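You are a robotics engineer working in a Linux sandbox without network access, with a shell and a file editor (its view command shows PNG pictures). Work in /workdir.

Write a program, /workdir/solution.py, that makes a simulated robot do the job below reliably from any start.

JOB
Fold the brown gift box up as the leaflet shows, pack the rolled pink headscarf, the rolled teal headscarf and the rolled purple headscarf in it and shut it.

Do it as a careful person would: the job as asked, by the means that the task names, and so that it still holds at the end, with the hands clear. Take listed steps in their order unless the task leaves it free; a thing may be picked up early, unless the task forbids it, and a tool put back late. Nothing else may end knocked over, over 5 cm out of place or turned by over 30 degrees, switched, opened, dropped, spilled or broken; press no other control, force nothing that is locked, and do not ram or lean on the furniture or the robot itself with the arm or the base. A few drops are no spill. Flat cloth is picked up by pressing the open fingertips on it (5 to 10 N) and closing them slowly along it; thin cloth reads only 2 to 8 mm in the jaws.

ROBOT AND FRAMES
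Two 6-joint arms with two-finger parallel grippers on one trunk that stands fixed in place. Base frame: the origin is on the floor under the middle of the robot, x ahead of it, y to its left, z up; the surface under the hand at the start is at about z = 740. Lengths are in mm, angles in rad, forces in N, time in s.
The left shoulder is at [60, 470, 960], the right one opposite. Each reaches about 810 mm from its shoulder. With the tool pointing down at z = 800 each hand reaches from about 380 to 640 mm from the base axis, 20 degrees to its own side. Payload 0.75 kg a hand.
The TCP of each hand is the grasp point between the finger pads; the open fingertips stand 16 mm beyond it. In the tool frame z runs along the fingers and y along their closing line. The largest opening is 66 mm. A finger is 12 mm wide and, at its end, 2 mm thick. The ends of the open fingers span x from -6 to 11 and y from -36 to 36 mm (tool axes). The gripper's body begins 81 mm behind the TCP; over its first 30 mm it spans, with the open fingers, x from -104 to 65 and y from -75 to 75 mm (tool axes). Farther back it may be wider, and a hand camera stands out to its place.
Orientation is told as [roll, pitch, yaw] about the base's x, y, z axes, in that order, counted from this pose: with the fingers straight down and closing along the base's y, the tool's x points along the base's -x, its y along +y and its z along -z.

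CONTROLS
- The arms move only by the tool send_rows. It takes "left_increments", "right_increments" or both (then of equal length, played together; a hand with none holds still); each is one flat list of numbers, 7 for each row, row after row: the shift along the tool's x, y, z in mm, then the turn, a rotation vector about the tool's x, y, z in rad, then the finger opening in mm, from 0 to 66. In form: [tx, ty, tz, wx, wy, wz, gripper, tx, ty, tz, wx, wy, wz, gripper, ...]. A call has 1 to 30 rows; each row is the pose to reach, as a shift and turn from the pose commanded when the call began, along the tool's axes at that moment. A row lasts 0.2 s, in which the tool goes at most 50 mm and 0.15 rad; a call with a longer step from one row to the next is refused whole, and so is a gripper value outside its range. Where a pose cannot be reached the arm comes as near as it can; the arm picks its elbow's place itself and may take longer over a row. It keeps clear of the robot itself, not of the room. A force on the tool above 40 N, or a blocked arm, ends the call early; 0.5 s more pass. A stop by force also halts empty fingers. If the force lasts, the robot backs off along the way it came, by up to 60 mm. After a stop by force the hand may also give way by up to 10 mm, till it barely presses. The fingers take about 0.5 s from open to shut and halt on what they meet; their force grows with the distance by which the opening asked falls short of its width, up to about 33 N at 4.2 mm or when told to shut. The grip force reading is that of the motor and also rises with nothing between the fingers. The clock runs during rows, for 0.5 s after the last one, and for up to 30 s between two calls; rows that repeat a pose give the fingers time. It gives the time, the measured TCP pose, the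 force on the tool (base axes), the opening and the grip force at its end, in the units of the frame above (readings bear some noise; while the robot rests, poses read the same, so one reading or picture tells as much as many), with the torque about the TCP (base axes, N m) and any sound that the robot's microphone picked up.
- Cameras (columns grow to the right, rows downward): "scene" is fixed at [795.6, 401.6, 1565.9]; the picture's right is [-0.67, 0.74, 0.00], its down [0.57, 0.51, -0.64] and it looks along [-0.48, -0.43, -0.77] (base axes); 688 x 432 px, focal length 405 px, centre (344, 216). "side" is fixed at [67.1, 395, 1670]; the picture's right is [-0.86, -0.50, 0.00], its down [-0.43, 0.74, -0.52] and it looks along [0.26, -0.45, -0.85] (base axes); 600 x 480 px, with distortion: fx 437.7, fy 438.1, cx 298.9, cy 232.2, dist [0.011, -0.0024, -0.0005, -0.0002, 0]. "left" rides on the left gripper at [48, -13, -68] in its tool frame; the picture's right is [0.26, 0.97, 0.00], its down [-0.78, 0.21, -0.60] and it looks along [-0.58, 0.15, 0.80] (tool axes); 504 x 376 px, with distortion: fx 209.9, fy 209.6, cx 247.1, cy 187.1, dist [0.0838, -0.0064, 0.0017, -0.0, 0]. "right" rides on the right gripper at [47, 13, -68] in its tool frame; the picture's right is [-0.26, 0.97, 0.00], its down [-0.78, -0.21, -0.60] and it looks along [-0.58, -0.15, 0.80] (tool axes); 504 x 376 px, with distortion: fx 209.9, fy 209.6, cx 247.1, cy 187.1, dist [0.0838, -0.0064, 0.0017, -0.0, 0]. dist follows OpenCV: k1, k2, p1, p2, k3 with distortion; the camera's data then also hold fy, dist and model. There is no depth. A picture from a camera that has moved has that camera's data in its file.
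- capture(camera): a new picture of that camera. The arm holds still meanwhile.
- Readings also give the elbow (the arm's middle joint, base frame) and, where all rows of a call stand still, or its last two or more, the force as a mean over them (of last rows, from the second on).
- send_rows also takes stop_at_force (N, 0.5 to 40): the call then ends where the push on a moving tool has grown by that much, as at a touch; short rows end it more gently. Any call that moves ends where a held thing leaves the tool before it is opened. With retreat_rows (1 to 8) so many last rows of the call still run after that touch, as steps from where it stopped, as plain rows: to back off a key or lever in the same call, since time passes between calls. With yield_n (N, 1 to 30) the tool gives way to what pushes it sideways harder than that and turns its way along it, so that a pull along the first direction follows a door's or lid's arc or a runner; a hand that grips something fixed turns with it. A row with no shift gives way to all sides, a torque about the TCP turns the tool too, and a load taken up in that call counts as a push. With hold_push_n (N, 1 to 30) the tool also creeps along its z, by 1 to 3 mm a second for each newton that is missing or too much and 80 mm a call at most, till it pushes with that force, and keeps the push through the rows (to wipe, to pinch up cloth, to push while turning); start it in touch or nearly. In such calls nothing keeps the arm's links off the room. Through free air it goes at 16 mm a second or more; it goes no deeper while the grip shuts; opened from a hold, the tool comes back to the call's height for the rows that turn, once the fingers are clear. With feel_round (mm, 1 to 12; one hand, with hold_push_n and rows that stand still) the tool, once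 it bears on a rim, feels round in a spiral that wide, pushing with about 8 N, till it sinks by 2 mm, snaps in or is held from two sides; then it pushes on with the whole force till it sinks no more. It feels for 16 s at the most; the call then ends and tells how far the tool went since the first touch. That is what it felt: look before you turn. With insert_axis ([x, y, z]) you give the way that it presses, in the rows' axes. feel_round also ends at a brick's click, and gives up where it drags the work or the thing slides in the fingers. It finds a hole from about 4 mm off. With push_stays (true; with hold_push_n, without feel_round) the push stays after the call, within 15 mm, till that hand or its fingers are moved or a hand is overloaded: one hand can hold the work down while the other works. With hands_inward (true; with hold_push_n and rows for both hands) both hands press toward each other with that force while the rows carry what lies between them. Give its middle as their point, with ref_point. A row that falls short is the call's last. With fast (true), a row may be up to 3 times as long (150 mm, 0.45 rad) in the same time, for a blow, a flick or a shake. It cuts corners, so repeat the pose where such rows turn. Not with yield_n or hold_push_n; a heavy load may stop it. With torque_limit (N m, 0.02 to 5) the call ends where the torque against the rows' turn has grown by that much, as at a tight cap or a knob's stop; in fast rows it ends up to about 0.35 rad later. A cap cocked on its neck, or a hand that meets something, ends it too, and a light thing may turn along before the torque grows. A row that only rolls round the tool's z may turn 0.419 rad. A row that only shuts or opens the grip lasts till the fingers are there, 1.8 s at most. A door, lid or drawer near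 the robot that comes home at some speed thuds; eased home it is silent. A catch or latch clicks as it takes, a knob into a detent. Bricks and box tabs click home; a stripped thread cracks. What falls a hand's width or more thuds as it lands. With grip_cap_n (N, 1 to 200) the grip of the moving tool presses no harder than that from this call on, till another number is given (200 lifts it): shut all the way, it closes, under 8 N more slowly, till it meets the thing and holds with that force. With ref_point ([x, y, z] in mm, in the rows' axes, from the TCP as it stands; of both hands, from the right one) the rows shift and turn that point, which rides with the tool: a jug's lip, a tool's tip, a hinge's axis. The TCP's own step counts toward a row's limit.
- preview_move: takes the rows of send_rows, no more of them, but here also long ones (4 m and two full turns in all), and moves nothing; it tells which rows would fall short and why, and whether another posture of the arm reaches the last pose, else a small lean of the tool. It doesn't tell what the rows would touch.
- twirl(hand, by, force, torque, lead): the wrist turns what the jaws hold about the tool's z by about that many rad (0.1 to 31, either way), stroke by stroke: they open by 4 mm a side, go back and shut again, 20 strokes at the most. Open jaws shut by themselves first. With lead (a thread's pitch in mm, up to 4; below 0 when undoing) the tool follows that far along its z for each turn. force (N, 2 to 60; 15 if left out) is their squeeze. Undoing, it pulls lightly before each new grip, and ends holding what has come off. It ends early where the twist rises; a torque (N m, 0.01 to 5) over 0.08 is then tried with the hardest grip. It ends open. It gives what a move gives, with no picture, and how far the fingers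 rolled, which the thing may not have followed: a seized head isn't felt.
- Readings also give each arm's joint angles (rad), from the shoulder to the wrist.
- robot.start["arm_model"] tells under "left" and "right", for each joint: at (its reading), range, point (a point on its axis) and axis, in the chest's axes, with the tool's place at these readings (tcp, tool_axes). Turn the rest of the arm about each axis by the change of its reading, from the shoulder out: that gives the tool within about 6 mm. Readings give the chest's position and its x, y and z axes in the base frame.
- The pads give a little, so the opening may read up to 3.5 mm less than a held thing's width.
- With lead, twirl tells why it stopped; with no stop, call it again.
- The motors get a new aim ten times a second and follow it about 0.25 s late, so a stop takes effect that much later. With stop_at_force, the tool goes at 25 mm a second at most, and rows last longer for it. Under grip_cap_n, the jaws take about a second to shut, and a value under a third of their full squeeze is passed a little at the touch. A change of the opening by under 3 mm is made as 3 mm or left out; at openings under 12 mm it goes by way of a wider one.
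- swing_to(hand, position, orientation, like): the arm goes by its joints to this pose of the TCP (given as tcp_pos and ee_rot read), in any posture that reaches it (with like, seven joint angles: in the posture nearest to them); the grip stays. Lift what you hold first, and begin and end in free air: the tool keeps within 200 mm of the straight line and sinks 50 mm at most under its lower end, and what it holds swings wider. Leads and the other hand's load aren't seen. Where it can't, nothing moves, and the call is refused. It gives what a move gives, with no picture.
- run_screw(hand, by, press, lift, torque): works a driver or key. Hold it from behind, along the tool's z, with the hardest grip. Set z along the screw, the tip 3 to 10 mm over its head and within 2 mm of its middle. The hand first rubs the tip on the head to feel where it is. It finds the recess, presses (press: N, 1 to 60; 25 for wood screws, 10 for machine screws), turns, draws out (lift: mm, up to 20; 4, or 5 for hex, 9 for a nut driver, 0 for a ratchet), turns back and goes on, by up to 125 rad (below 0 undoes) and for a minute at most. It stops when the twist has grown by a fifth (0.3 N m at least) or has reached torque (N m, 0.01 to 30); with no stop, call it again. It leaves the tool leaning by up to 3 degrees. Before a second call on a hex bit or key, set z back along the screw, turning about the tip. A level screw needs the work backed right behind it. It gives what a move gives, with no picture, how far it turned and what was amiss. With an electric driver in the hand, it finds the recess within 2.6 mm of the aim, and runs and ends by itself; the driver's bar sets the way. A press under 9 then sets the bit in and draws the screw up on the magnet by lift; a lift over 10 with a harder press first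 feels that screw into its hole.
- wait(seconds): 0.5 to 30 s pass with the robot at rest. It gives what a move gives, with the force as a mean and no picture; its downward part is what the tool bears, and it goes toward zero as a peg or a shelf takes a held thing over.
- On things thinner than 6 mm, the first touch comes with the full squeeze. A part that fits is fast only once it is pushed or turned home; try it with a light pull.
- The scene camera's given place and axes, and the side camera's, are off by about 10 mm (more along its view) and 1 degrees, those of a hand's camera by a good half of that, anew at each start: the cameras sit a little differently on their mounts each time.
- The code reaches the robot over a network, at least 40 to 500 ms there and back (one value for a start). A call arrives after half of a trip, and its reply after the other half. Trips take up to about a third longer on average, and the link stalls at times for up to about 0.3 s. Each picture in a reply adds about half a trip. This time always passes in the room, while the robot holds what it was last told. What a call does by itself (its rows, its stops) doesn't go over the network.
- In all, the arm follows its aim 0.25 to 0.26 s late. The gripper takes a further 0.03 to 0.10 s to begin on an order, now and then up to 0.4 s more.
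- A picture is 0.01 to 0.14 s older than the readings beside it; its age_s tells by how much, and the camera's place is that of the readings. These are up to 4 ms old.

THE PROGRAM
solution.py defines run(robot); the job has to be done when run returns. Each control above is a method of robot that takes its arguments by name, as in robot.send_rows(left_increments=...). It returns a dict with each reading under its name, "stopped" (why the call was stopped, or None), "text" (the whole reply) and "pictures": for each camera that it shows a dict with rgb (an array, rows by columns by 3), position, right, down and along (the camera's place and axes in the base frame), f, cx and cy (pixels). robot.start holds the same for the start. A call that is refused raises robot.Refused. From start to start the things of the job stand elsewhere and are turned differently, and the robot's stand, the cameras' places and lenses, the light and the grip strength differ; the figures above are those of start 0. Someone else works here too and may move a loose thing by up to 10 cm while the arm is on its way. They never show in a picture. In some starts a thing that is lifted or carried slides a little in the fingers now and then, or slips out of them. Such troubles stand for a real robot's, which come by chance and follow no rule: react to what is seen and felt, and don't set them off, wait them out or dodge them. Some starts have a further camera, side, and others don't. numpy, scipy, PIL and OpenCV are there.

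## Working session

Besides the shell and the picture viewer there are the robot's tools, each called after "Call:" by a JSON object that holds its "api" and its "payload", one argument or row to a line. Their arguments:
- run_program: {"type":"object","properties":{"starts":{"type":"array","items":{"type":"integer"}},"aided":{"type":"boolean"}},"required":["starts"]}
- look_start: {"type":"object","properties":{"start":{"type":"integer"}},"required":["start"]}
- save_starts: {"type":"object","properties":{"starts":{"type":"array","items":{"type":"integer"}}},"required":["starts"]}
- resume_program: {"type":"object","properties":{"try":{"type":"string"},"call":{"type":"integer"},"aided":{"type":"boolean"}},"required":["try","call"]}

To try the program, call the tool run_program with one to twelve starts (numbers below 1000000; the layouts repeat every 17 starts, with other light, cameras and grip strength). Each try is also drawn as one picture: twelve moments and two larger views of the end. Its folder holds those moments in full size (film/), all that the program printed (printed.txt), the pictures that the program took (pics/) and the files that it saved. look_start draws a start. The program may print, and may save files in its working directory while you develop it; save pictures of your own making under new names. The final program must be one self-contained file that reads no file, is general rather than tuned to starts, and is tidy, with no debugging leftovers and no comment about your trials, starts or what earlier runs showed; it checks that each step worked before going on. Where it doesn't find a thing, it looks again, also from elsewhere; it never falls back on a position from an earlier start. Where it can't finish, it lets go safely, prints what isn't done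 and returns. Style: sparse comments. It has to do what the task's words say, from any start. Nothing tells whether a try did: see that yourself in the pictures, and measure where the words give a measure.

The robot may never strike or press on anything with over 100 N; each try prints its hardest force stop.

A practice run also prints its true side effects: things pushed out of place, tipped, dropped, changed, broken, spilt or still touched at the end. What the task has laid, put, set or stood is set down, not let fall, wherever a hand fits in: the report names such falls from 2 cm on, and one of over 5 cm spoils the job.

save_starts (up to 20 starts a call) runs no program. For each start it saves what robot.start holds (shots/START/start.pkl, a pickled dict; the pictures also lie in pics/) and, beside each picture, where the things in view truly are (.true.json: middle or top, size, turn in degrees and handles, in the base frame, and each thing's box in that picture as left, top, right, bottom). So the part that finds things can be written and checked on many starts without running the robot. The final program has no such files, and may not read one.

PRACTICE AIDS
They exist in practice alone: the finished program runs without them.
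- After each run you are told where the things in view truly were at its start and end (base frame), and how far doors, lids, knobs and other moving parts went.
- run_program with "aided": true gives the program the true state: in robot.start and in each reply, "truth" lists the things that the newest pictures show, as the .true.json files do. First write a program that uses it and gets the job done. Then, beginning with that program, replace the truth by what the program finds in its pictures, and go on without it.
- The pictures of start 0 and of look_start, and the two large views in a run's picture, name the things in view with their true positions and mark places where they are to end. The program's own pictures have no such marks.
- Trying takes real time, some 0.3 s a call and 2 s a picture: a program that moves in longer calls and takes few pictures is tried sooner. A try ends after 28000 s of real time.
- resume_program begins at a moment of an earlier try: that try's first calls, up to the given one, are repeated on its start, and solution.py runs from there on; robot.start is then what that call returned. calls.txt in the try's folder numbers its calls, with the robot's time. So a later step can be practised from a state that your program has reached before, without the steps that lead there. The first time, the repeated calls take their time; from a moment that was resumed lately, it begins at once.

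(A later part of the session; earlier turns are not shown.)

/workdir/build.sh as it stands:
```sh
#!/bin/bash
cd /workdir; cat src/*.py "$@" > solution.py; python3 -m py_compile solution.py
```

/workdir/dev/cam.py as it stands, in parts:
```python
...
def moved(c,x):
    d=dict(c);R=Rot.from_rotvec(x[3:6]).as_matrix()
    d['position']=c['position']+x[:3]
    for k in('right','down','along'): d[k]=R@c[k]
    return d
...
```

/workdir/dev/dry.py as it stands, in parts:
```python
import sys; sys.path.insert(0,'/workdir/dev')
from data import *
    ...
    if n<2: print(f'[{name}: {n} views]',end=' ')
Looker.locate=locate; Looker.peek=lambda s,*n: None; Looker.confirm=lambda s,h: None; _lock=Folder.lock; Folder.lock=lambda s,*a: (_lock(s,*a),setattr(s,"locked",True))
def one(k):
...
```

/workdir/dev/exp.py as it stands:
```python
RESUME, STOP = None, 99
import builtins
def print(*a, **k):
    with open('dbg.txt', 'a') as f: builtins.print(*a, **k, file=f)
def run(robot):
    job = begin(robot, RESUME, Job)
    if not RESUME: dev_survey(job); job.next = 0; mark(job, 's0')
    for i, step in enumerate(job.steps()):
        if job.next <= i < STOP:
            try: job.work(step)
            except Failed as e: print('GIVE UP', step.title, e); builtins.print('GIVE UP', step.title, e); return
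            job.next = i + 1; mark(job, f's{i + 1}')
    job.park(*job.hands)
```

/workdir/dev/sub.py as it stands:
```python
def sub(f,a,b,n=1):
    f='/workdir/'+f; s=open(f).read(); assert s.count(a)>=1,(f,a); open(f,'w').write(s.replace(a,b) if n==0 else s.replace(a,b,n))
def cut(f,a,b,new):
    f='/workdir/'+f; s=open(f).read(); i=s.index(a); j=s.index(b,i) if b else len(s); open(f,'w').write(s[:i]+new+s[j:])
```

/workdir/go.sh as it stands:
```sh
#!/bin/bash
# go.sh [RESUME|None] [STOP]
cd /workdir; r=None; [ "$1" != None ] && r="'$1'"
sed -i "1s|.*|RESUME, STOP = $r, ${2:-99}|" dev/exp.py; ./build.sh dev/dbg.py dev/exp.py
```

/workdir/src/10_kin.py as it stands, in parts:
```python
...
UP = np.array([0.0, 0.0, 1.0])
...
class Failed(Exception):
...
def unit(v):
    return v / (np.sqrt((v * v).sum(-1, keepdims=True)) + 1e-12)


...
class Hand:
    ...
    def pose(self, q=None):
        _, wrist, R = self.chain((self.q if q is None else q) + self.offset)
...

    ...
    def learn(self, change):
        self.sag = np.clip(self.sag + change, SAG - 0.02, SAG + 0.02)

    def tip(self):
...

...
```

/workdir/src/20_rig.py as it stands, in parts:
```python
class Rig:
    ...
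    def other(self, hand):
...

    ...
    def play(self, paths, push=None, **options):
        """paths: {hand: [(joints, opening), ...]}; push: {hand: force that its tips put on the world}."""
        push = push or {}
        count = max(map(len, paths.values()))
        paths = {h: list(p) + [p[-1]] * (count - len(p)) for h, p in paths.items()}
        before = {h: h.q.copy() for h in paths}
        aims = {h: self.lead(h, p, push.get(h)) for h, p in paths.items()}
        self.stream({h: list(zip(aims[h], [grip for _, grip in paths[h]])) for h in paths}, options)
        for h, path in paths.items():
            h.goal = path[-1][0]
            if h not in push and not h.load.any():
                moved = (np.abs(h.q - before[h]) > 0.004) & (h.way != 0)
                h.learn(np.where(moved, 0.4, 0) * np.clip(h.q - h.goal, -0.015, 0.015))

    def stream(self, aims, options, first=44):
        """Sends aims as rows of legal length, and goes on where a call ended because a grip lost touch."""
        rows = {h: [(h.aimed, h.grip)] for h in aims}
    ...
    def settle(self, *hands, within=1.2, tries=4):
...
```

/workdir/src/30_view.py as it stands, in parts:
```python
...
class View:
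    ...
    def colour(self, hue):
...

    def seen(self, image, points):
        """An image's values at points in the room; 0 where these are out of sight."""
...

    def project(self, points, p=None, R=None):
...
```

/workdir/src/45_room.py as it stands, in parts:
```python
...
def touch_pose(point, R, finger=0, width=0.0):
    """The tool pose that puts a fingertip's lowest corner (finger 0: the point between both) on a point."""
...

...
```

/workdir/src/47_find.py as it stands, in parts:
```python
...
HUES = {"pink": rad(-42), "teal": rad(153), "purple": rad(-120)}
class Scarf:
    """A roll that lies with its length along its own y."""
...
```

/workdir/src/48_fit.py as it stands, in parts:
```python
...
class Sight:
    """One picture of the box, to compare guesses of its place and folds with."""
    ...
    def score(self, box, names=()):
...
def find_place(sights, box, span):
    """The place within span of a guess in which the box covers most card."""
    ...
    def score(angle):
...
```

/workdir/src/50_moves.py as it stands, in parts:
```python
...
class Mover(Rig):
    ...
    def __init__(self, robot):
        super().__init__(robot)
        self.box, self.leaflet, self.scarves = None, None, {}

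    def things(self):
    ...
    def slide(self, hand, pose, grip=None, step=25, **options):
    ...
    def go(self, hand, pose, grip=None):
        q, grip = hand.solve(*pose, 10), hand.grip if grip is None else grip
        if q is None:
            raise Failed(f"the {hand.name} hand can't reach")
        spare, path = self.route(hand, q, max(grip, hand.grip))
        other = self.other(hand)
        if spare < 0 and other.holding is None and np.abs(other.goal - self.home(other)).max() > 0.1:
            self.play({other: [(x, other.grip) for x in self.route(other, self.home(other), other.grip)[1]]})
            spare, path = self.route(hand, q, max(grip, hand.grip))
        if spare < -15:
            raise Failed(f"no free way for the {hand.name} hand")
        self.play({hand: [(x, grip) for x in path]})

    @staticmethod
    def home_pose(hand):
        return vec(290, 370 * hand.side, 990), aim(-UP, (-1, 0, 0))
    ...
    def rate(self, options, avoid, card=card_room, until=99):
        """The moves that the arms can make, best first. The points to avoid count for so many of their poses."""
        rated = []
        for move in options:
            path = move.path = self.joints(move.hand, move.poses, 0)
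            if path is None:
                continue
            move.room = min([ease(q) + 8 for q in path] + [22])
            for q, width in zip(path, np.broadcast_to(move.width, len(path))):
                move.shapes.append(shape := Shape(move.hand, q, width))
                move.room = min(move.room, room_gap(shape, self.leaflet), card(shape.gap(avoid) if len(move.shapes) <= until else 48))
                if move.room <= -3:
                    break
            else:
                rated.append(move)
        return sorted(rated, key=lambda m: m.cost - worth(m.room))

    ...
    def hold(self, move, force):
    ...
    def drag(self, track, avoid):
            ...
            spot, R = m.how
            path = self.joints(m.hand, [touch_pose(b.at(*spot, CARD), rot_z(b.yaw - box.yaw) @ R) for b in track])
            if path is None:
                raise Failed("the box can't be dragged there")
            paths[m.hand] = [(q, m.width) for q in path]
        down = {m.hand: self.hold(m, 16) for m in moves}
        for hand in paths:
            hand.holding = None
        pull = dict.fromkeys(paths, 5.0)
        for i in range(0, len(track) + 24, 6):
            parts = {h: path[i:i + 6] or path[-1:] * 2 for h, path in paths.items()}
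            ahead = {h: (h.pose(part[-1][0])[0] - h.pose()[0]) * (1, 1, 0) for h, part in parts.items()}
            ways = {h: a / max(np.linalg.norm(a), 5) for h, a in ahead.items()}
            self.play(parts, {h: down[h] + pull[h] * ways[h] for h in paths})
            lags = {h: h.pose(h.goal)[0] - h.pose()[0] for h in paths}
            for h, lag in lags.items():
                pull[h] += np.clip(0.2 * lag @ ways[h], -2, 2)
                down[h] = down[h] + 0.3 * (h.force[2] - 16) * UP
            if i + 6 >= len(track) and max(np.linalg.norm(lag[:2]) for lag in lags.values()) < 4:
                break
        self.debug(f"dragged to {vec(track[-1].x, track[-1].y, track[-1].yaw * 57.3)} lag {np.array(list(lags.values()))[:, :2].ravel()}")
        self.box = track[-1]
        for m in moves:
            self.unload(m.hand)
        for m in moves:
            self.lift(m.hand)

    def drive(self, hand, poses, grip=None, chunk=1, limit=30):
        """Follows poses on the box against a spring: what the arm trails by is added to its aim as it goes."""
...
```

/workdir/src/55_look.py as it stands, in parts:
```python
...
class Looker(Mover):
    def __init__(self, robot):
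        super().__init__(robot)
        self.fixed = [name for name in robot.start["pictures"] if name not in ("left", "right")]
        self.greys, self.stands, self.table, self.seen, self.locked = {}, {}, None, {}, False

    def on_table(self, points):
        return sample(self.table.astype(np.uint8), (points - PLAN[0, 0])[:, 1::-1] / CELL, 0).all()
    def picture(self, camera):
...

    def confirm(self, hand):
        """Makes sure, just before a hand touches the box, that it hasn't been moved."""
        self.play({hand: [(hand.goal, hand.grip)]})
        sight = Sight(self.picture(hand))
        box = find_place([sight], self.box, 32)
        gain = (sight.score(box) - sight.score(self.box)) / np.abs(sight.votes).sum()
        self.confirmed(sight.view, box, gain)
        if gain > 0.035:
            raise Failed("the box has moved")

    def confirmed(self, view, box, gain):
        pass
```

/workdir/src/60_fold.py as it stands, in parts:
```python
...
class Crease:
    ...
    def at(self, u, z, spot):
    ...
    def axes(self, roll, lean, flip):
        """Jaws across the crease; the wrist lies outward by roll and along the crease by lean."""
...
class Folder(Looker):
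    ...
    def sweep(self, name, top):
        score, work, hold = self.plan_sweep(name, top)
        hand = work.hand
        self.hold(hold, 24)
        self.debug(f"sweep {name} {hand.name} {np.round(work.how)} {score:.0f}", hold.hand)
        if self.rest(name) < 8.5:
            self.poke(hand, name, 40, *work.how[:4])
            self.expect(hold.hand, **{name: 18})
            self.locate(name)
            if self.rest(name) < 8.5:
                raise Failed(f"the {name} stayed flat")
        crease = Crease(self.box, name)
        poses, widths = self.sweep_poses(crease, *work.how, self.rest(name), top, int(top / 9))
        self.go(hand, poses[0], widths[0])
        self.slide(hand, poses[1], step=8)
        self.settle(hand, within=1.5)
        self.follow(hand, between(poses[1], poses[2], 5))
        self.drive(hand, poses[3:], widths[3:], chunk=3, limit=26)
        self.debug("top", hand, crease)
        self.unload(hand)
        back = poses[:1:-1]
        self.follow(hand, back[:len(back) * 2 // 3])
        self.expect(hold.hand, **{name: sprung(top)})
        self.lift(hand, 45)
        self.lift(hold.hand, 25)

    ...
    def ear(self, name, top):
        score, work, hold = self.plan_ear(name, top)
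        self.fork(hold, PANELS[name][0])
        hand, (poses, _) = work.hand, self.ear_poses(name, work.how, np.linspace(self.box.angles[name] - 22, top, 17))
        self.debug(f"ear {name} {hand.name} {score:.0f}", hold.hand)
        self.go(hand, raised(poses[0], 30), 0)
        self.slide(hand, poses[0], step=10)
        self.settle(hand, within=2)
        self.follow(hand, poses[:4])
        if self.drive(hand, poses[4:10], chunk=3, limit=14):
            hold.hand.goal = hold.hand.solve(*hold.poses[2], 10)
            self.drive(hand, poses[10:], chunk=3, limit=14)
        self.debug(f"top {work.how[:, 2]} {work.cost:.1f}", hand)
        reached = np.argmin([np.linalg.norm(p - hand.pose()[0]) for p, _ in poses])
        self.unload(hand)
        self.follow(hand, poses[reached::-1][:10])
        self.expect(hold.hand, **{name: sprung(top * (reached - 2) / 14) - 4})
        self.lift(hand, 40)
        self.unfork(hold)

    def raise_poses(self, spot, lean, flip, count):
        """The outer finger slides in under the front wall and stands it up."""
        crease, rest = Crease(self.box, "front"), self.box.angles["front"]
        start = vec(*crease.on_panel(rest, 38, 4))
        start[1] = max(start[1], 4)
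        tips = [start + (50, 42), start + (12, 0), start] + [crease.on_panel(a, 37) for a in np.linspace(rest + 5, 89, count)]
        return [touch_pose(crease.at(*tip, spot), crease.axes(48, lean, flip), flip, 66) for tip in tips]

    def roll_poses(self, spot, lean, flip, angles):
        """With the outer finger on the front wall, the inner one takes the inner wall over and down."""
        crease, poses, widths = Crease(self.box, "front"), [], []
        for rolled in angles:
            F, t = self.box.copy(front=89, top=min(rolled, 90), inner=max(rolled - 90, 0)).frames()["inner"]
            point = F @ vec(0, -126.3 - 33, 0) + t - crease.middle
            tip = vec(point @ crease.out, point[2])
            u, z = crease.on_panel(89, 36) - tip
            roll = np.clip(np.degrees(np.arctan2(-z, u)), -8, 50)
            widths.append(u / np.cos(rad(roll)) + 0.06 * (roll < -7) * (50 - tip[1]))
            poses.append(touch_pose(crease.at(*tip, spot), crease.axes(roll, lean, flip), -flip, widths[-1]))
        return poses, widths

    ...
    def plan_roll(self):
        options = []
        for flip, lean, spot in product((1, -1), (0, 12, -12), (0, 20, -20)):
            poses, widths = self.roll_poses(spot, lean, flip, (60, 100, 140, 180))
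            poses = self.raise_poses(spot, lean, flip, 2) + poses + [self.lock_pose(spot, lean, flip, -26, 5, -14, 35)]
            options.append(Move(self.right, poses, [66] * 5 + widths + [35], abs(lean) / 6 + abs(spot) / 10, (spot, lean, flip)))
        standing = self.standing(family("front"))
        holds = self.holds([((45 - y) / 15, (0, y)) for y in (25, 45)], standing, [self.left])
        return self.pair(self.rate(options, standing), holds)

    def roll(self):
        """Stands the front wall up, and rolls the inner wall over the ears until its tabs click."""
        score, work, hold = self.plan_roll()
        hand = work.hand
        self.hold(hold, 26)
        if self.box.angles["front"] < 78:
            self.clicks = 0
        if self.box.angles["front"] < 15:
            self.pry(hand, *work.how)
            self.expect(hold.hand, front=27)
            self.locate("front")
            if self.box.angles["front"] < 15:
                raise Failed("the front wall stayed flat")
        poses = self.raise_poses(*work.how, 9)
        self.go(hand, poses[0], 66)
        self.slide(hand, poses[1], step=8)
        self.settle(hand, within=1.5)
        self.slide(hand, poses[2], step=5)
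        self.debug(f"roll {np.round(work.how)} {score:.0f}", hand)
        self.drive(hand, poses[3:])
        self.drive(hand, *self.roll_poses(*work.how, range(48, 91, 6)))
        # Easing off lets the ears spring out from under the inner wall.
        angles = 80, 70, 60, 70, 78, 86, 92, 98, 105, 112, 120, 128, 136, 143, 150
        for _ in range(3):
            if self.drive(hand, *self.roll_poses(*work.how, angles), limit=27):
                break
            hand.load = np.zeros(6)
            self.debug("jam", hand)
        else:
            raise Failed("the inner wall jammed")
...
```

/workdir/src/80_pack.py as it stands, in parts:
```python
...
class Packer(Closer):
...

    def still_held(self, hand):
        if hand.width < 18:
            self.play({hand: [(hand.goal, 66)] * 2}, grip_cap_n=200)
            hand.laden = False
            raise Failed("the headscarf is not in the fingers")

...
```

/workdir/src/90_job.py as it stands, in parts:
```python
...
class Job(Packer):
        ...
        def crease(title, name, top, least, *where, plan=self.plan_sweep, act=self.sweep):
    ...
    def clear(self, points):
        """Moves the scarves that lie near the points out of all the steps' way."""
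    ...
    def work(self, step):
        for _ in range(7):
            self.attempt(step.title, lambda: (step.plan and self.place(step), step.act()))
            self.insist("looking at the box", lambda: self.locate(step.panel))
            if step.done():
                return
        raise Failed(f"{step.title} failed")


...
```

View /tmp/m.png

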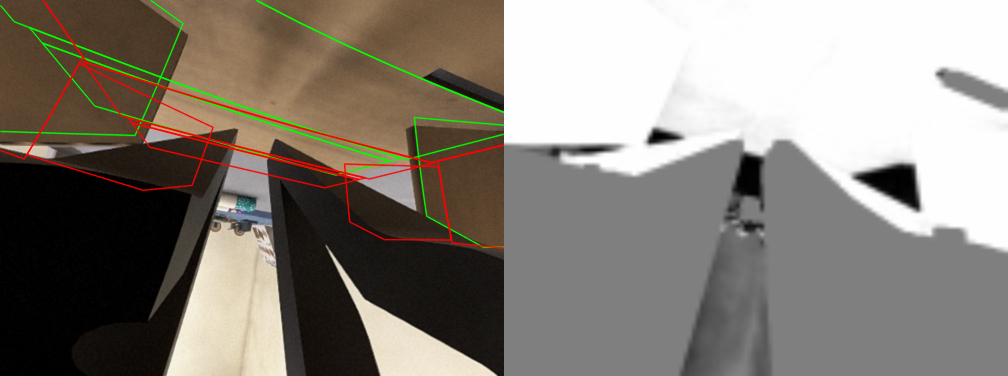

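```bash
cd /workdir; cat > /tmp/e.py <<'E'
import sys; sys.path.insert(0,'/workdir/dev')
from sub import *
# confirm
cut('src/55_look.py','    def confirm(self, hand):','    def confirmed','''    def confirm(self, hand):
        """Makes sure, just before a hand touches the box, that it hasn't been moved."""
        if self.other(hand).holding is not None:
            return
        self.play({hand: [(hand.goal, hand.grip)]})
        sight = Sight(self.picture(hand))
        box = find_place([sight], self.box, 32)
        gain = (sight.score(box) - sight.score(self.box)) / np.abs(sight.votes).sum()
        self.confirmed(sight.view, box, gain)
        place, (last, doubt) = self.box.at(0, 0, 0), self.alarm
        # An alarm that the search did not bear out has to be outdone.
        if gain > 0.035 + doubt * (np.linalg.norm(place - last) < 10):
            self.alarm = place, gain
            raise Failed("the box has moved")

''')
sub('src/55_look.py','''self.locked = {}, {}, None, {}, False
''','''self.locked = {}, {}, None, {}, False
        self.alarm = np.zeros(3), 0.0
''')
# drag
cut('src/50_moves.py','        pull = dict.fromkeys(paths, 5.0)','        self.debug(f"dragged','''        pull, done, count = dict.fromkeys(paths, 7.0), 0, 0
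        while done < len(track) + 24:
            count = min(count + 1, 6)
            parts = {h: path[done:done + count] or path[-1:] for h, path in paths.items()}
            ahead = {h: (h.pose(part[-1][0])[0] - h.pose()[0]) * (1, 1, 0) for h, part in parts.items()}
            ways = {h: a / max(np.linalg.norm(a), 5) for h, a in ahead.items()}
            # A hand that slides away from its shoulder digs in.
            relief = {h: 6 * max(ways[h] @ unit((h.tip() - h.shoulder) * (1, 1, 0)), 0) for h in paths}
            self.play({h: part + part[-1:] * (len(part) < 3) for h, part in parts.items()},
                      {h: down[h] + relief[h] * UP + pull[h] * ways[h] for h in paths})
            lags = {h: h.pose(h.goal)[0] - h.pose()[0] for h in paths}
            for h, lag in lags.items():
                pull[h] += np.clip(0.2 * lag @ ways[h], -2, 2)
                down[h] = down[h] + 0.4 * (h.force[2] - 16) * UP
            done += count
            if done >= len(track) and max(np.linalg.norm(lag[:2]) for lag in lags.values()) < 4:
                break
''')
# go: open late
sub('src/50_moves.py','''        self.play({hand: [(x, grip) for x in path]})

    @staticmethod
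    def home_pose''','''        start = hand.pose(hand.goal)[0]
        early = [np.linalg.norm(hand.pose(x)[0] - start) < 50 and i < len(path) - 4 for i, x in enumerate(path)]
        self.play({hand: [(x, min(grip, hand.grip) if near else grip) for x, near in zip(path, early)]})

    @staticmethod
    def home_pose''')
# variation
sub('src/50_moves.py','''        self.box, self.leaflet, self.scarves = None, None, {}
''','''        self.box, self.leaflet, self.scarves, self.setbacks = None, None, {}, 0
''')
sub('src/50_moves.py','''        rated = []
        for move in options:
''','''        rated, chance = [], np.random.default_rng(self.setbacks)
        for move in options:
            move.cost += chance.uniform(-2, 3) * (self.setbacks > 1)
''')
sub('src/50_moves.py','''        """The moves that the arms can make, best first. The points to avoid count for so many of their poses."""''',
'''        """The moves that the arms can make, best first, and somewhat shuffled after setbacks.

        The points to avoid count for the first `until` poses of each.
        """''')
sub('src/90_job.py','        for _ in range(7):\n','        for self.setbacks in range(8):\n')
# holder eases off
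sub('src/20_rig.py','''                h.learn(np.where(moved, 0.4, 0) * np.clip(h.q - h.goal, -0.015, 0.015))
''','''                h.learn(np.where(moved, 0.4, 0) * np.clip(h.q - h.goal, -0.015, 0.015))
            if h.holding is not None:
                h.holding = h.holding + 0.5 * max(np.linalg.norm(h.force) - 27, 0) * UP
''')
# roll
sub('src/60_fold.py','''        return [touch_pose(crease.at(*tip, spot), crease.axes(48, lean, flip), flip, 66) for tip in tips]''',
'''        rolls = [48] * 3 + list(np.linspace(48, 60, count))
        return [touch_pose(crease.at(*tip, spot), crease.axes(roll, lean, flip), flip, 66) for tip, roll in zip(tips, rolls)]''')
sub('src/60_fold.py','np.degrees(np.arctan2(-z, u)), -8, 50)','np.degrees(np.arctan2(-z, u)), -8, 60)')
sub('src/60_fold.py','(60, 100, 140, 180))','(42, 60, 100, 140, 180))')
sub('src/60_fold.py','''        self.drive(hand, *self.roll_poses(*work.how, range(48, 91, 6)))
''','''        if not self.drive(hand, *self.roll_poses(*work.how, range(42, 79, 6)), limit=18):
            raise Failed("the fingers caught on the inner wall's edge")
        self.drive(hand, *self.roll_poses(*work.how, (84, 90)), limit=22)
''')
sub('src/60_fold.py','self.hold(hold, 26)','self.hold(hold, 24)')
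# last look before a grasp
sub('src/80_pack.py','''        self.settle(hand, within=2)
        self.slide(hand, pose, step=6)
''','''        self.settle(hand, within=2)
        self.still_there(hand, name)
        self.slide(hand, pose, step=6)
''')
sub('src/80_pack.py','''    def still_held(self, hand):''','''    def still_there(self, hand, name):
        view, points = self.picture(hand), self.scarves[name].at(Scarf.SKIN[np.abs(Scarf.SKIN[:, 1]) > 20] * (0.6, 0.8, 0) + 20 * UP)
        points = points[view.clear(view.project(points))]
        if len(points) > 5 and view.seen(view.colour(HUES[name]), points).mean() < 0.15:
            self.scarves[name] = None
            raise Failed(f"the {name} headscarf has moved")
        self.debug(f"there {len(points)} {view.seen(view.colour(HUES[name]), points).mean():.2f}")

    def still_held(self, hand):''')
E
python3 /tmp/e.py; ./build.sh; sed -i 's/Looker.confirm=lambda s,h: None;/Looker.confirm=lambda s,h: None; Packer.still_there=lambda *a: None;/' dev/dry.py; cd dev; timeout 550 python3 dry.py 9 12 2 14
```

```text
 9: 13 puR[0,14]3@300,-400 >386,-85,12 10 piL[0,-14]5@300,360 >338,-5,0 5 5 >380,-25,12 5 4 >344,-65,0 -3 >362,-85,4 puR[0,0]7@510,-440 -1 >368,-85,12 10 >380,-65,0 9 13 12 piL[-12,0]12@329,-61 teR[0,0]14@431,-61 puR[0,0]7@380,-61  761c 111s
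12: 10 piL[0,0]12@390,480 >392,115,0 9 >350,15,-4 4 5 >380,35,4 4 4 >386,75,-4 -1 >374,35,0 teR[0,0]9@450,-420 1 >380,15,4 9 >380,-65,0 9 13 12 piL[-12,0]11@329,-61 teR[0,0]14@431,-61 puR[0,0]7@380,-61  747c 107s
 2: 10 7 5 6 >398,-25,0 5 5 >380,-5,-12 -2 >398,-25,0 teR[0,0]10@450,-420 1 10 >386,-85,0 9 13 12 piL[12,0]12@335,-81 teR[0,0]14@437,-81 puR[0,0]7@386,-81  650c 84s
14: 6 >386,-25,12 9 >344,-25,8 6 6 >380,-25,8 5 4 piL[0,0]14@360,360 >362,-5,-4 teR[0,0]10@390,-420 -1 piL[0,0]13@390,400 >368,35,0 1 >374,-45,4 12 >332,-65,-12 8 13 10 piL[0,0]14@283,-50 teR[0,0]14@383,-72 puR[0,0]6@333,-61  762c 95s
```

```bash
cd /workdir; ./go.sh None
```

```text
(no output)
```

Call:
{"api": "run_program", "payload": {
  "starts": [19,22,26,29,31,28],
  "aided": true
}}

```text
start 19: the program ran to its end; ended at 1872 s after 1092 calls; force stops 0; side effects: none; picture: runs/055_start19/film.png
truly, at the start (base frame, mm): brown gift box middle [367.0, -38.0, 741.0], turned 21.0 degrees; rolled pink headscarf middle [448.0, 391.0, 752.0], turned 31.0 degrees; brown gift box inside top [367.0, -37.0, 743.0], turned 21.0 degrees; rolled teal headscarf middle [455.0, -275.0, 752.0], turned -55.0 degrees; rolled purple headscarf middle [302.0, -424.0, 752.0], turned 71.0 degrees; brown gift box lid middle [300.0, 135.0, 741.0], turned to -0.0 degrees (shut 90.0, open 0.0); brown gift box inner wall middle [422.0, -178.0, 741.0], turned to -0.0 degrees (shut 90.0, open 0.0); brown gift box back wall middle [333.0, 51.0, 741.0], turned to -0.0 degrees (shut 90.0, open 0.0); brown gift box right lid wing middle [402.0, 178.0, 741.0], turned to 0.0 degrees (shut 90.0, open 0.0); brown gift box wall top middle [412.0, -153.0, 741.0], turned to -0.0 degrees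 (shut 90.0, open 0.0); brown gift box right back ear middle [445.0, 94.0, 741.0], turned to 0.0 degrees (shut 90.0, open 0.0); brown gift box lid flap middle [269.0, 216.0, 741.0], turned to 0.0 degrees (shut 90.0, open 0.0); brown gift box front wall middle [402.0, -128.0, 741.0], turned to -0.0 degrees (shut 90.0, open 0.0); brown gift box left lid wing middle [196.0, 98.0, 741.0], turned to 0.0 degrees (shut 90.0, open 0.0); brown gift box left front ear middle [290.0, -173.0, 741.0], turned to -0.0 degrees (shut 90.0, open 0.0); brown gift box left back ear middle [221.0, 7.0, 741.0], turned to 0.0 degrees (shut 90.0, open 0.0)
truly, at the end (base frame, mm): brown gift box middle [394.0, -70.0, 741.0], turned -1.0 degrees; rolled pink headscarf middle [340.0, -62.0, 755.0], turned 0.0 degrees; brown gift box inside top [394.0, -68.0, 743.0], turned -1.0 degrees; rolled teal headscarf middle [448.0, -62.0, 755.0], turned -180.0 degrees; rolled purple headscarf middle [394.0, -66.0, 755.0], turned -180.0 degrees; brown gift box wall top middle [394.0, -138.0, 790.0], turned to 83.8 degrees (shut 90.0, open 0.0); brown gift box left front ear middle [326.0, -138.0, 766.0], turned to 89.6 degrees (shut 90.0, open 0.0); brown gift box front wall middle [394.0, -142.0, 766.0], turned to 89.4 degrees (shut 90.0, open 0.0); brown gift box inner wall middle [394.0, -135.0, 767.0], turned to 95.3 degrees (shut 90.0, open 0.0); brown gift box lid flap middle [394.0, -130.0, 769.0], turned to 86.7 degrees (shut 90.0, open 0.0); brown gift box right front ear middle [461.0, -139.0, 766.0], turned to 89.6 degrees (shut 90.0, open 0.0); brown gift box left side middle [298.0, -69.0, 766.0], turned to 89.2 degrees (shut 90.0, open 0.0); brown gift box left lid wing middle [303.0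, -65.0, 771.0], turned to 90.6 degrees (shut 90.0, open 0.0); brown gift box lid middle [395.0, -63.0, 789.0], turned to 92.9 degrees (shut 90.0, open 0.0); brown gift box right lid wing middle [487.0, -67.0, 771.0], turned to 88.7 degrees (shut 90.0, open 0.0); brown gift box right side middle [491.0, -71.0, 766.0], turned to 89.2 degrees (shut 90.0, open 0.0)
truly, parts that move: brown gift box lid turns from 90 (shut) to 0 (open) degrees: -0 at the start, -0.3 to 92.9 on the way, 92.9 at the end; brown gift box inner wall turns from 90 (shut) to 0 (open) degrees: -0 at the start, -1.1 to 110.5 on the way, 95.3 at the end; brown gift box back wall turns from 90 (shut) to 0 (open) degrees: -0 at the start, -0.1 to 90.6 on the way, 87.4 at the end; brown gift box right lid wing turns from 90 (shut) to 0 (open) degrees: 0 at the start, 0 to 172 on the way, 88.7 at the end; brown gift box wall top turns from 90 (shut) to 0 (open) degrees: -0 at the start, -0.1 to 98.1 on the way, 83.8 at the end; brown gift box right back ear turns from 90 (shut) to 0 (open) degrees: 0 at the start, -12.3 to 152.8 on the way, 89.4 at the end; brown gift box lid flap turns from 90 (shut) to 0 (open) degrees: 0 at the start, 0 to 105.4 on the way, 86.7 at the end; brown gift box front wall turns from 90 (shut) to 0 (open) degrees: -0 at the start, -0 to 92.3 on the way, 89.4 at the end

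start 22: the program ran to its end; ended at 2174 s after 1182 calls; force stops 2, the hardest at 51 N; side effects: none; picture: runs/055_start22/film.png
truly, at the start (base frame, mm): brown gift box middle [417.0, 102.0, 741.0], turned -23.0 degrees; rolled pink headscarf middle [274.0, 485.0, 752.0], turned -68.0 degrees; brown gift box inside top [418.0, 104.0, 743.0], turned -23.0 degrees; rolled teal headscarf middle [419.0, -175.0, 752.0], turned -46.0 degrees; rolled purple headscarf middle [298.0, -226.0, 752.0], turned -46.0 degrees; brown gift box inner wall middle [359.0, -36.0, 741.0], turned to 0.0 degrees (shut 90.0, open 0.0); brown gift box wall top middle [369.0, -11.0, 741.0], turned to -0.0 degrees (shut 90.0, open 0.0); brown gift box front wall middle [380.0, 14.0, 741.0], turned to -0.0 degrees (shut 90.0, open 0.0); brown gift box left side middle [306.0, 149.0, 741.0], turned to 0.0 degrees (shut 90.0, open 0.0); brown gift box left front ear middle [268.0, 59.0, 741.0], turned to -0.0 degrees (shut 90.0, open 0.0); brown gift box right front ear middle [490.0, -34.0, 741.0], turned to -0.0 degrees (shut 90.0, open 0.0); brown gift box left back ear middle [343.0, 237.0, 741.0], turned to 0.0 degrees (shut 90.0, open 0.0); brown gift box back wall middle [455.0, 191.0, 741.0], turned to -0.0 degrees (shut 90.0, open 0.0); brown gift box left lid wing middle [389.0, 320.0, 741.0], turned to 0.0 degrees (shut 90.0, open 0.0); brown gift box right side middle [528.0, 55.0, 741.0], turned to 0.0 degrees (shut 90.0, open 0.0); brown gift box lid middle [490.0, 274.0, 741.0], turned to 0.0 degrees (shut 90.0, open 0.0)
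truly, at the end (base frame, mm): brown gift box middle [388.0, -70.0, 741.0], turned -2.0 degrees; rolled pink headscarf middle [336.0, -67.0, 755.0], turned -2.0 degrees; brown gift box inside top [388.0, -68.0, 743.0], turned -2.0 degrees; rolled teal headscarf middle [443.0, -64.0, 755.0], turned 179.0 degrees; rolled purple headscarf middle [389.0, -66.0, 755.0], turned -3.0 degrees; brown gift box wall top middle [386.0, -139.0, 790.0], turned to 81.1 degrees (shut 90.0, open 0.0); brown gift box left front ear middle [318.0, -136.0, 766.0], turned to 89.6 degrees (shut 90.0, open 0.0); brown gift box front wall middle [386.0, -142.0, 766.0], turned to 89.5 degrees (shut 90.0, open 0.0); brown gift box inner wall middle [386.0, -135.0, 767.0], turned to 98.0 degrees (shut 90.0, open 0.0); brown gift box lid flap middle [386.0, -130.0, 764.0], turned to 84.6 degrees (shut 90.0, open 0.0); brown gift box right front ear middle [453.0, -140.0, 766.0], turned to 89.6 degrees (shut 90.0, open 0.0); brown gift box left side middle [291.0, -67.0, 766.0], turned to 89.7 degrees (shut 90.0, open 0.0); brown gift box left lid wing middle [296.0, -62.0, 768.0], turned to 91.0 degrees (shut 90.0, open 0.0); brown gift box lid middle [388.0, -63.0, 786.0], turned to 95.1 degrees (shut 90.0, open 0.0); brown gift box left back ear middle [320.0, 0.0, 766.0], turned to 89.4 degrees (shut 90.0, open 0.0); brown gift box right side middle [484.0, -73.0, 766.0], turned to 89.7 degrees (shut 90.0, open 0.0)
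truly, parts that move: brown gift box inner wall turns from 90 (shut) to 0 (open) degrees: 0 at the start, -1.2 to 110 on the way, 98 at the end; brown gift box wall top turns from 90 (shut) to 0 (open) degrees: -0 at the start, -0.1 to 99.7 on the way, 81.1 at the end; brown gift box front wall turns from 90 (shut) to 0 (open) degrees: -0 at the start, -0 to 92.1 on the way, 89.5 at the end; brown gift box left side turns from 90 (shut) to 0 (open) degrees: 0 at the start, 0 to 149.8 on the way, 89.7 at the end; brown gift box left front ear turns from 90 (shut) to 0 (open) degrees: -0 at the start, -38.4 to 155.6 on the way, 89.6 at the end; brown gift box right front ear turns from 90 (shut) to 0 (open) degrees: -0 at the start, -14.2 to 157.5 on the way, 89.6 at the end; brown gift box left back ear turns from 90 (shut) to 0 (open) degrees: 0 at the start, -38.3 to 154.8 on the way, 89.4 at the end; brown gift box back wall turns from 90 (shut) to 0 (open) degrees: -0 at the start, -0.1 to 90.6 on the way, 87.5 at the end

start 26: the program ran to its end; ended at 2435 s after 1401 calls; force stops 1, the hardest at 56 N; side effects: none; picture: runs/055_start26/film.png
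truly, at the start (base frame, mm): brown gift box middle [306.0, -66.0, 741.0], turned -7.0 degrees; rolled pink headscarf middle [235.0, 313.0, 752.0], turned -174.0 degrees; brown gift box inside top [307.0, -64.0, 743.0], turned -7.0 degrees; rolled teal headscarf middle [362.0, -500.0, 752.0], turned 115.0 degrees; rolled purple headscarf middle [225.0, -301.0, 752.0], turned -6.0 degrees; brown gift box back wall middle [318.0, 30.0, 741.0], turned to -0.0 degrees (shut 90.0, open 0.0); brown gift box right back ear middle [438.0, 14.0, 741.0], turned to 0.0 degrees (shut 90.0, open 0.0); brown gift box lid middle [330.0, 119.0, 741.0], turned to -0.0 degrees (shut 90.0, open 0.0); brown gift box right side middle [426.0, -81.0, 741.0], turned to 0.0 degrees (shut 90.0, open 0.0); brown gift box right lid wing middle [439.0, 109.0, 741.0], turned to 0.0 degrees (shut 90.0, open 0.0); leaflet middle [601.0, -20.0, 873.0], turned -86.0 degrees; brown gift box left back ear middle [199.0, 44.0, 741.0], turned to 0.0 degrees (shut 90.0, open 0.0); brown gift box left side middle [187.0, -50.0, 741.0], turned to 0.0 degrees (shut 90.0, open 0.0); brown gift box left lid wing middle [221.0, 136.0, 741.0], turned to 0.0 degrees (shut 90.0, open 0.0); brown gift box front wall middle [295.0, -161.0, 741.0], turned to -0.0 degrees (shut 90.0, open 0.0); brown gift box lid flap middle [340.0, 205.0, 741.0], turned to 0.0 degrees (shut 90.0, open 0.0)
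truly, at the end (base frame, mm): brown gift box middle [378.0, -66.0, 741.0], turned -2.0 degrees; rolled pink headscarf middle [322.0, -62.0, 755.0], turned -1.0 degrees; brown gift box inside top [378.0, -65.0, 743.0], turned -2.0 degrees; rolled teal headscarf middle [432.0, -58.0, 755.0], turned 178.0 degrees; rolled purple headscarf middle [377.0, -62.0, 755.0], turned -2.0 degrees; brown gift box wall top middle [376.0, -135.0, 790.0], turned to 80.9 degrees (shut 90.0, open 0.0); brown gift box front wall middle [376.0, -138.0, 766.0], turned to 89.5 degrees (shut 90.0, open 0.0); brown gift box inner wall middle [376.0, -131.0, 767.0], turned to 98.2 degrees (shut 90.0, open 0.0); brown gift box lid flap middle [376.0, -126.0, 763.0], turned to 84.4 degrees (shut 90.0, open 0.0); brown gift box right front ear middle [443.0, -137.0, 766.0], turned to 89.6 degrees (shut 90.0, open 0.0); brown gift box left side middle [281.0, -64.0, 766.0], turned to 89.7 degrees (shut 90.0, open 0.0); brown gift box left lid wing middle [286.0, -59.0, 768.0], turned to 90.7 degrees (shut 90.0, open 0.0); brown gift box lid middle [378.0, -59.0, 786.0], turned to 95.3 degrees (shut 90.0, open 0.0); brown gift box right side middle [474.0, -69.0, 766.0], turned to 89.7 degrees (shut 90.0, open 0.0); brown gift box right lid wing middle [470.0, -64.0, 768.0], turned to 89.8 degrees (shut 90.0, open 0.0); brown gift box left back ear middle [310.0, 4.0, 766.0], turned to 89.4 degrees (shut 90.0, open 0.0)
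truly, parts that move: brown gift box back wall turns from 90 (shut) to 0 (open) degrees: -0 at the start, -0.1 to 90.6 on the way, 87.5 at the end; brown gift box right back ear turns from 90 (shut) to 0 (open) degrees: 0 at the start, -18.5 to 156.4 on the way, 89.5 at the end; brown gift box lid turns from 90 (shut) to 0 (open) degrees: -0 at the start, -1.1 to 95.3 on the way, 95.3 at the end; brown gift box right side turns from 90 (shut) to 0 (open) degrees: 0 at the start, 0 to 143.2 on the way, 89.7 at the end; brown gift box right lid wing turns from 90 (shut) to 0 (open) degrees: 0 at the start, 0 to 172 on the way, 89.8 at the end; brown gift box left back ear turns from 90 (shut) to 0 (open) degrees: 0 at the start, -24.6 to 154.9 on the way, 89.4 at the end; brown gift box left side turns from 90 (shut) to 0 (open) degrees: 0 at the start, 0 to 146 on the way, 89.7 at the end; brown gift box left lid wing turns from 90 (shut) to 0 (open) degrees: 0 at the start, 0 to 172 on the way, 90.7 at the end

start 29: the program ran to its end; ended at 2870 s after 1561 calls; force stops 1, the hardest at 54 N; side effects: none; picture: runs/055_start29/film.png
truly, at the start (base frame, mm): brown gift box middle [310.0, 6.0, 741.0], turned 4.0 degrees; rolled pink headscarf middle [338.0, 391.0, 752.0], turned 83.0 degrees; brown gift box inside top [310.0, 7.0, 743.0], turned 4.0 degrees; rolled teal headscarf middle [415.0, -241.0, 752.0], turned -125.0 degrees; rolled purple headscarf middle [325.0, -401.0, 752.0], turned 40.0 degrees; brown gift box inner wall middle [320.0, -144.0, 741.0], turned to -0.0 degrees (shut 90.0, open 0.0); brown gift box wall top middle [319.0, -117.0, 741.0], turned to -0.0 degrees (shut 90.0, open 0.0); brown gift box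 front wall middle [317.0, -90.0, 741.0], turned to -0.0 degrees (shut 90.0, open 0.0); brown gift box right front ear middle [437.0, -83.0, 741.0], turned to -0.0 degrees (shut 90.0, open 0.0); brown gift box back wall middle [303.0, 101.0, 741.0], turned to -0.0 degrees (shut 90.0, open 0.0); brown gift box left back ear middle [183.0, 92.0, 741.0], turned to 0.0 degrees (shut 90.0, open 0.0); leaflet middle [588.0, -29.0, 873.0], turned -92.0 degrees; brown gift box lid middle [297.0, 191.0, 741.0], turned to -0.0 degrees (shut 90.0, open 0.0); brown gift box left side middle [190.0, -3.0, 741.0], turned to 0.0 degrees (shut 90.0, open 0.0); brown gift box left front ear middle [197.0, -100.0, 741.0], turned to -0.0 degrees (shut 90.0, open 0.0); brown gift box left lid wing middle [187.0, 187.0, 741.0], turned to 0.0 degrees (shut 90.0, open 0.0)
truly, at the end (base frame, mm): brown gift box middle [379.0, -81.0, 741.0], turned -7.0 degrees; rolled pink headscarf middle [323.0, -76.0, 755.0], turned 168.0 degrees; brown gift box inside top [380.0, -80.0, 743.0], turned -7.0 degrees; rolled teal headscarf middle [433.0, -83.0, 755.0], turned 172.0 degrees; rolled purple headscarf middle [380.0, -80.0, 755.0], turned 172.0 degrees; brown gift box wall top middle [371.0, -149.0, 790.0], turned to 79.9 degrees (shut 90.0, open 0.0); brown gift box left front ear middle [304.0, -141.0, 766.0], turned to 89.6 degrees (shut 90.0, open 0.0); brown gift box front wall middle [371.0, -153.0, 766.0], turned to 89.5 degrees (shut 90.0, open 0.0); brown gift box inner wall middle [371.0, -146.0, 767.0], turned to 99.1 degrees (shut 90.0, open 0.0); brown gift box lid flap middle [372.0, -141.0, 769.0], turned to 86.6 degrees (shut 90.0, open 0.0); brown gift box right front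 ear middle [438.0, -158.0, 766.0], turned to 89.6 degrees (shut 90.0, open 0.0); brown gift box lid middle [380.0, -74.0, 789.0], turned to 93.0 degrees (shut 90.0, open 0.0); brown gift box left lid wing middle [289.0, -66.0, 771.0], turned to 90.2 degrees (shut 90.0, open 0.0); brown gift box left side middle [283.0, -69.0, 766.0], turned to 89.3 degrees (shut 90.0, open 0.0); brown gift box right lid wing middle [471.0, -89.0, 771.0], turned to 90.3 degrees (shut 90.0, open 0.0); brown gift box right side middle [476.0, -94.0, 766.0], turned to 89.3 degrees (shut 90.0, open 0.0)
truly, parts that move: brown gift box inner wall turns from 90 (shut) to 0 (open) degrees: -0 at the start, -0 to 109.7 on the way, 99.1 at the end; brown gift box wall top turns from 90 (shut) to 0 (open) degrees: -0 at the start, -0.1 to 98.4 on the way, 79.9 at the end; brown gift box front wall turns from 90 (shut) to 0 (open) degrees: -0 at the start, -0 to 91.5 on the way, 89.5 at the end; brown gift box right front ear turns from 90 (shut) to 0 (open) degrees: -0 at the start, -17.2 to 157.3 on the way, 89.6 at the end; brown gift box back wall turns from 90 (shut) to 0 (open) degrees: -0 at the start, -0.1 to 90.6 on the way, 87.4 at the end; brown gift box left back ear turns from 90 (shut) to 0 (open) degrees: 0 at the start, -34 to 157 on the way, 89.6 at the end; brown gift box lid turns from 90 (shut) to 0 (open) degrees: -0 at the start, -1.1 to 93 on the way, 93 at the end; brown gift box left side turns from 90 (shut) to 0 (open) degrees: 0 at the start, 0 to 148.9 on the way, 89.3 at the end

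start 31: the program ran to its end; ended at 2870 s after 1394 calls; force stops 0; side effects: none; picture: runs/055_start31/film.png
truly, at the start (base frame, mm): brown gift box middle [248.0, -14.0, 741.0], turned -10.0 degrees; rolled pink headscarf middle [344.0, 351.0, 752.0], turned 117.0 degrees; brown gift box inside top [249.0, -12.0, 743.0], turned -10.0 degrees; rolled teal headscarf middle [341.0, -264.0, 752.0], turned 95.0 degrees; rolled purple headscarf middle [259.0, -446.0, 752.0], turned 130.0 degrees; brown gift box right back ear middle [384.0, 58.0, 741.0], turned to 0.0 degrees (shut 90.0, open 0.0); brown gift box right side middle [367.0, -35.0, 741.0], turned to 0.0 degrees (shut 90.0, open 0.0); brown gift box back wall middle [265.0, 80.0, 741.0], turned to -0.0 degrees (shut 90.0, open 0.0); brown gift box right lid wing middle [390.0, 153.0, 741.0], turned to 0.0 degrees (shut 90.0, open 0.0); brown gift box lid middle [281.0, 169.0, 741.0], turned to -0.0 degrees (shut 90.0, open 0.0); brown gift box right front ear middle [350.0, -131.0, 741.0], turned to -0.0 degrees (shut 90.0, open 0.0); brown gift box front wall middle [232.0, -108.0, 741.0], turned to -0.0 degrees (shut 90.0, open 0.0); brown gift box left back ear middle [147.0, 101.0, 741.0], turned to 0.0 degrees (shut 90.0, open 0.0); brown gift box lid flap middle [296.0, 254.0, 741.0], turned to 0.0 degrees (shut 90.0, open 0.0); brown gift box wall top middle [227.0, -135.0, 741.0], turned to -0.0 degrees (shut 90.0, open 0.0); brown gift box left side middle [130.0, 7.0, 741.0], turned to 0.0 degrees (shut 90.0, open 0.0)
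truly, at the end (base frame, mm): brown gift box middle [342.0, -100.0, 741.0], turned -8.0 degrees; rolled pink headscarf middle [290.0, -88.0, 755.0], turned -10.0 degrees; brown gift box inside top [343.0, -98.0, 743.0], turned -8.0 degrees; rolled teal headscarf middle [398.0, -104.0, 755.0], turned 172.0 degrees; rolled purple headscarf middle [344.0, -98.0, 755.0], turned 172.0 degrees; brown gift box wall top middle [333.0, -168.0, 790.0], turned to 79.9 degrees (shut 90.0, open 0.0); brown gift box front wall middle [333.0, -171.0, 766.0], turned to 89.5 degrees (shut 90.0, open 0.0); brown gift box inner wall middle [333.0, -164.0, 767.0], turned to 99.1 degrees (shut 90.0, open 0.0); brown gift box lid flap middle [334.0, -160.0, 763.0], turned to 84.4 degrees (shut 90.0, open 0.0); brown gift box right front ear middle [400.0, -177.0, 766.0], turned to 89.6 degrees (shut 90.0, open 0.0); brown gift box lid middle [343.0, -93.0, 786.0], turned to 95.2 degrees (shut 90.0, open 0.0); brown gift box left side middle [247.0, -87.0, 766.0], turned to 89.8 degrees (shut 90.0, open 0.0); brown gift box left lid wing middle [252.0, -82.0, 768.0], turned to 90.5 degrees (shut 90.0, open 0.0); brown gift box right side middle [438.0, -113.0, 766.0], turned to 89.7 degrees (shut 90.0, open 0.0); brown gift box right lid wing middle [432.0, -108.0, 768.0], turned to 96.7 degrees (shut 90.0, open 0.0); brown gift box left back ear middle [283.0, -23.0, 766.0], turned to 89.4 degrees (shut 90.0, open 0.0)
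truly, parts that move: brown gift box right back ear turns from 90 (shut) to 0 (open) degrees: 0 at the start, -23.5 to 153.9 on the way, 89.4 at the end; brown gift box right side turns from 90 (shut) to 0 (open) degrees: 0 at the start, 0 to 144.8 on the way, 89.7 at the end; brown gift box back wall turns from 90 (shut) to 0 (open) degrees: -0 at the start, -0.1 to 90.6 on the way, 87.6 at the end; brown gift box right lid wing turns from 90 (shut) to 0 (open) degrees: 0 at the start, 0 to 172 on the way, 96.7 at the end; brown gift box lid turns from 90 (shut) to 0 (open) degrees: -0 at the start, -1.3 to 95.3 on the way, 95.2 at the end; brown gift box right front ear turns from 90 (shut) to 0 (open) degrees: -0 at the start, -23.5 to 157.3 on the way, 89.6 at the end; brown gift box front wall turns from 90 (shut) to 0 (open) degrees: -0 at the start, -0 to 90.8 on the way, 89.5 at the end; brown gift box left back ear turns from 90 (shut) to 0 (open) degrees: 0 at the start, -49.9 to 153.1 on the way, 89.4 at the end

start 28: the program ran to its end; ended at 2199 s after 1171 calls; force stops 1, the hardest at 52 N; side effects: none; picture: runs/055_start28/film.png
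truly, at the start (base frame, mm): brown gift box middle [353.0, -73.0, 741.0], turned 15.0 degrees; rolled pink headscarf middle [255.0, 378.0, 752.0], turned -149.0 degrees; brown gift box inside top [352.0, -72.0, 743.0], turned 15.0 degrees; rolled teal headscarf middle [381.0, -370.0, 752.0], turned -35.0 degrees; rolled purple headscarf middle [311.0, -492.0, 752.0], turned -83.0 degrees; brown gift box back wall middle [327.0, 19.0, 741.0], turned to -0.0 degrees (shut 90.0, open 0.0); brown gift box right back ear middle [443.0, 51.0, 741.0], turned to 0.0 degrees (shut 90.0, open 0.0); brown gift box lid middle [303.0, 106.0, 741.0], turned to -0.0 degrees (shut 90.0, open 0.0); brown gift box right lid wing middle [408.0, 139.0, 741.0], turned to 0.0 degrees (shut 90.0, open 0.0); brown gift box right side middle [469.0, -41.0, 741.0], turned to 0.0 degrees (shut 90.0, open 0.0); brown gift box left back ear middle [211.0, -14.0, 741.0], turned to 0.0 degrees (shut 90.0, open 0.0); brown gift box left lid wing middle [196.0, 80.0, 741.0], turned to 0.0 degrees (shut 90.0, open 0.0); brown gift box left side middle [236.0, -105.0, 741.0], turned to 0.0 degrees (shut 90.0, open 0.0); brown gift box lid flap middle [280.0, 189.0, 741.0], turned to 0.0 degrees (shut 90.0, open 0.0); brown gift box front wall middle [378.0, -165.0, 741.0], turned to -0.0 degrees (shut 90.0, open 0.0); leaflet middle [631.0, 64.0, 873.0], turned -79.0 degrees
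truly, at the end (base frame, mm): brown gift box middle [391.0, -76.0, 741.0], turned -1.0 degrees; rolled pink headscarf middle [338.0, -70.0, 755.0], turned -1.0 degrees; brown gift box inside top [391.0, -74.0, 743.0], turned -1.0 degrees; rolled teal headscarf middle [446.0, -73.0, 755.0], turned -2.0 degrees; brown gift box wall top middle [390.0, -145.0, 790.0], turned to 79.1 degrees (shut 90.0, open 0.0); brown gift box left front ear middle [322.0, -143.0, 766.0], turned to 89.6 degrees (shut 90.0, open 0.0); brown gift box front wall middle [390.0, -148.0, 766.0], turned to 89.5 degrees (shut 90.0, open 0.0); brown gift box inner wall middle [390.0, -141.0, 767.0], turned to 99.9 degrees (shut 90.0, open 0.0); brown gift box lid flap middle [390.0, -136.0, 767.0], turned to 85.8 degrees (shut 90.0, open 0.0); brown gift box right front ear middle [457.0, -146.0, 766.0], turned to 89.6 degrees (shut 90.0, open 0.0); brown gift box left side middle [295.0, -74.0, 766.0], turned to 89.5 degrees (shut 90.0, open 0.0); brown gift box left lid wing middle [300.0, -70.0, 770.0], turned to 90.7 degrees (shut 90.0, open 0.0); brown gift box lid middle [392.0, -69.0, 788.0], turned to 94.0 degrees (shut 90.0, open 0.0); brown gift box right lid wing middle [483.0, -73.0, 770.0], turned to 90.9 degrees (shut 90.0, open 0.0); brown gift box right side middle [488.0, -78.0, 766.0], turned to 89.5 degrees (shut 90.0, open 0.0); brown gift box left back ear middle [323.0, -6.0, 766.0], turned to 89.6 degrees (shut 90.0, open 0.0)
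truly, parts that move: brown gift box back wall turns from 90 (shut) to 0 (open) degrees: -0 at the start, -0.1 to 90.6 on the way, 87.5 at the end; brown gift box right back ear turns from 90 (shut) to 0 (open) degrees: 0 at the start, -12.1 to 156.1 on the way, 89.6 at the end; brown gift box lid turns from 90 (shut) to 0 (open) degrees: -0 at the start, -1.4 to 94 on the way, 94 at the end; brown gift box right lid wing turns from 90 (shut) to 0 (open) degrees: 0 at the start, 0 to 172 on the way, 90.9 at the end; brown gift box right side turns from 90 (shut) to 0 (open) degrees: 0 at the start, 0 to 140.5 on the way, 89.5 at the end; brown gift box left back ear turns from 90 (shut) to 0 (open) degrees: 0 at the start, -37.7 to 154.3 on the way, 89.6 at the end; brown gift box left lid wing turns from 90 (shut) to 0 (open) degrees: 0 at the start, 0 to 172 on the way, 90.7 at the end; brown gift box left side turns from 90 (shut) to 0 (open) degrees: 0 at the start, 0 to 149.7 on the way, 89.5 at the end
```

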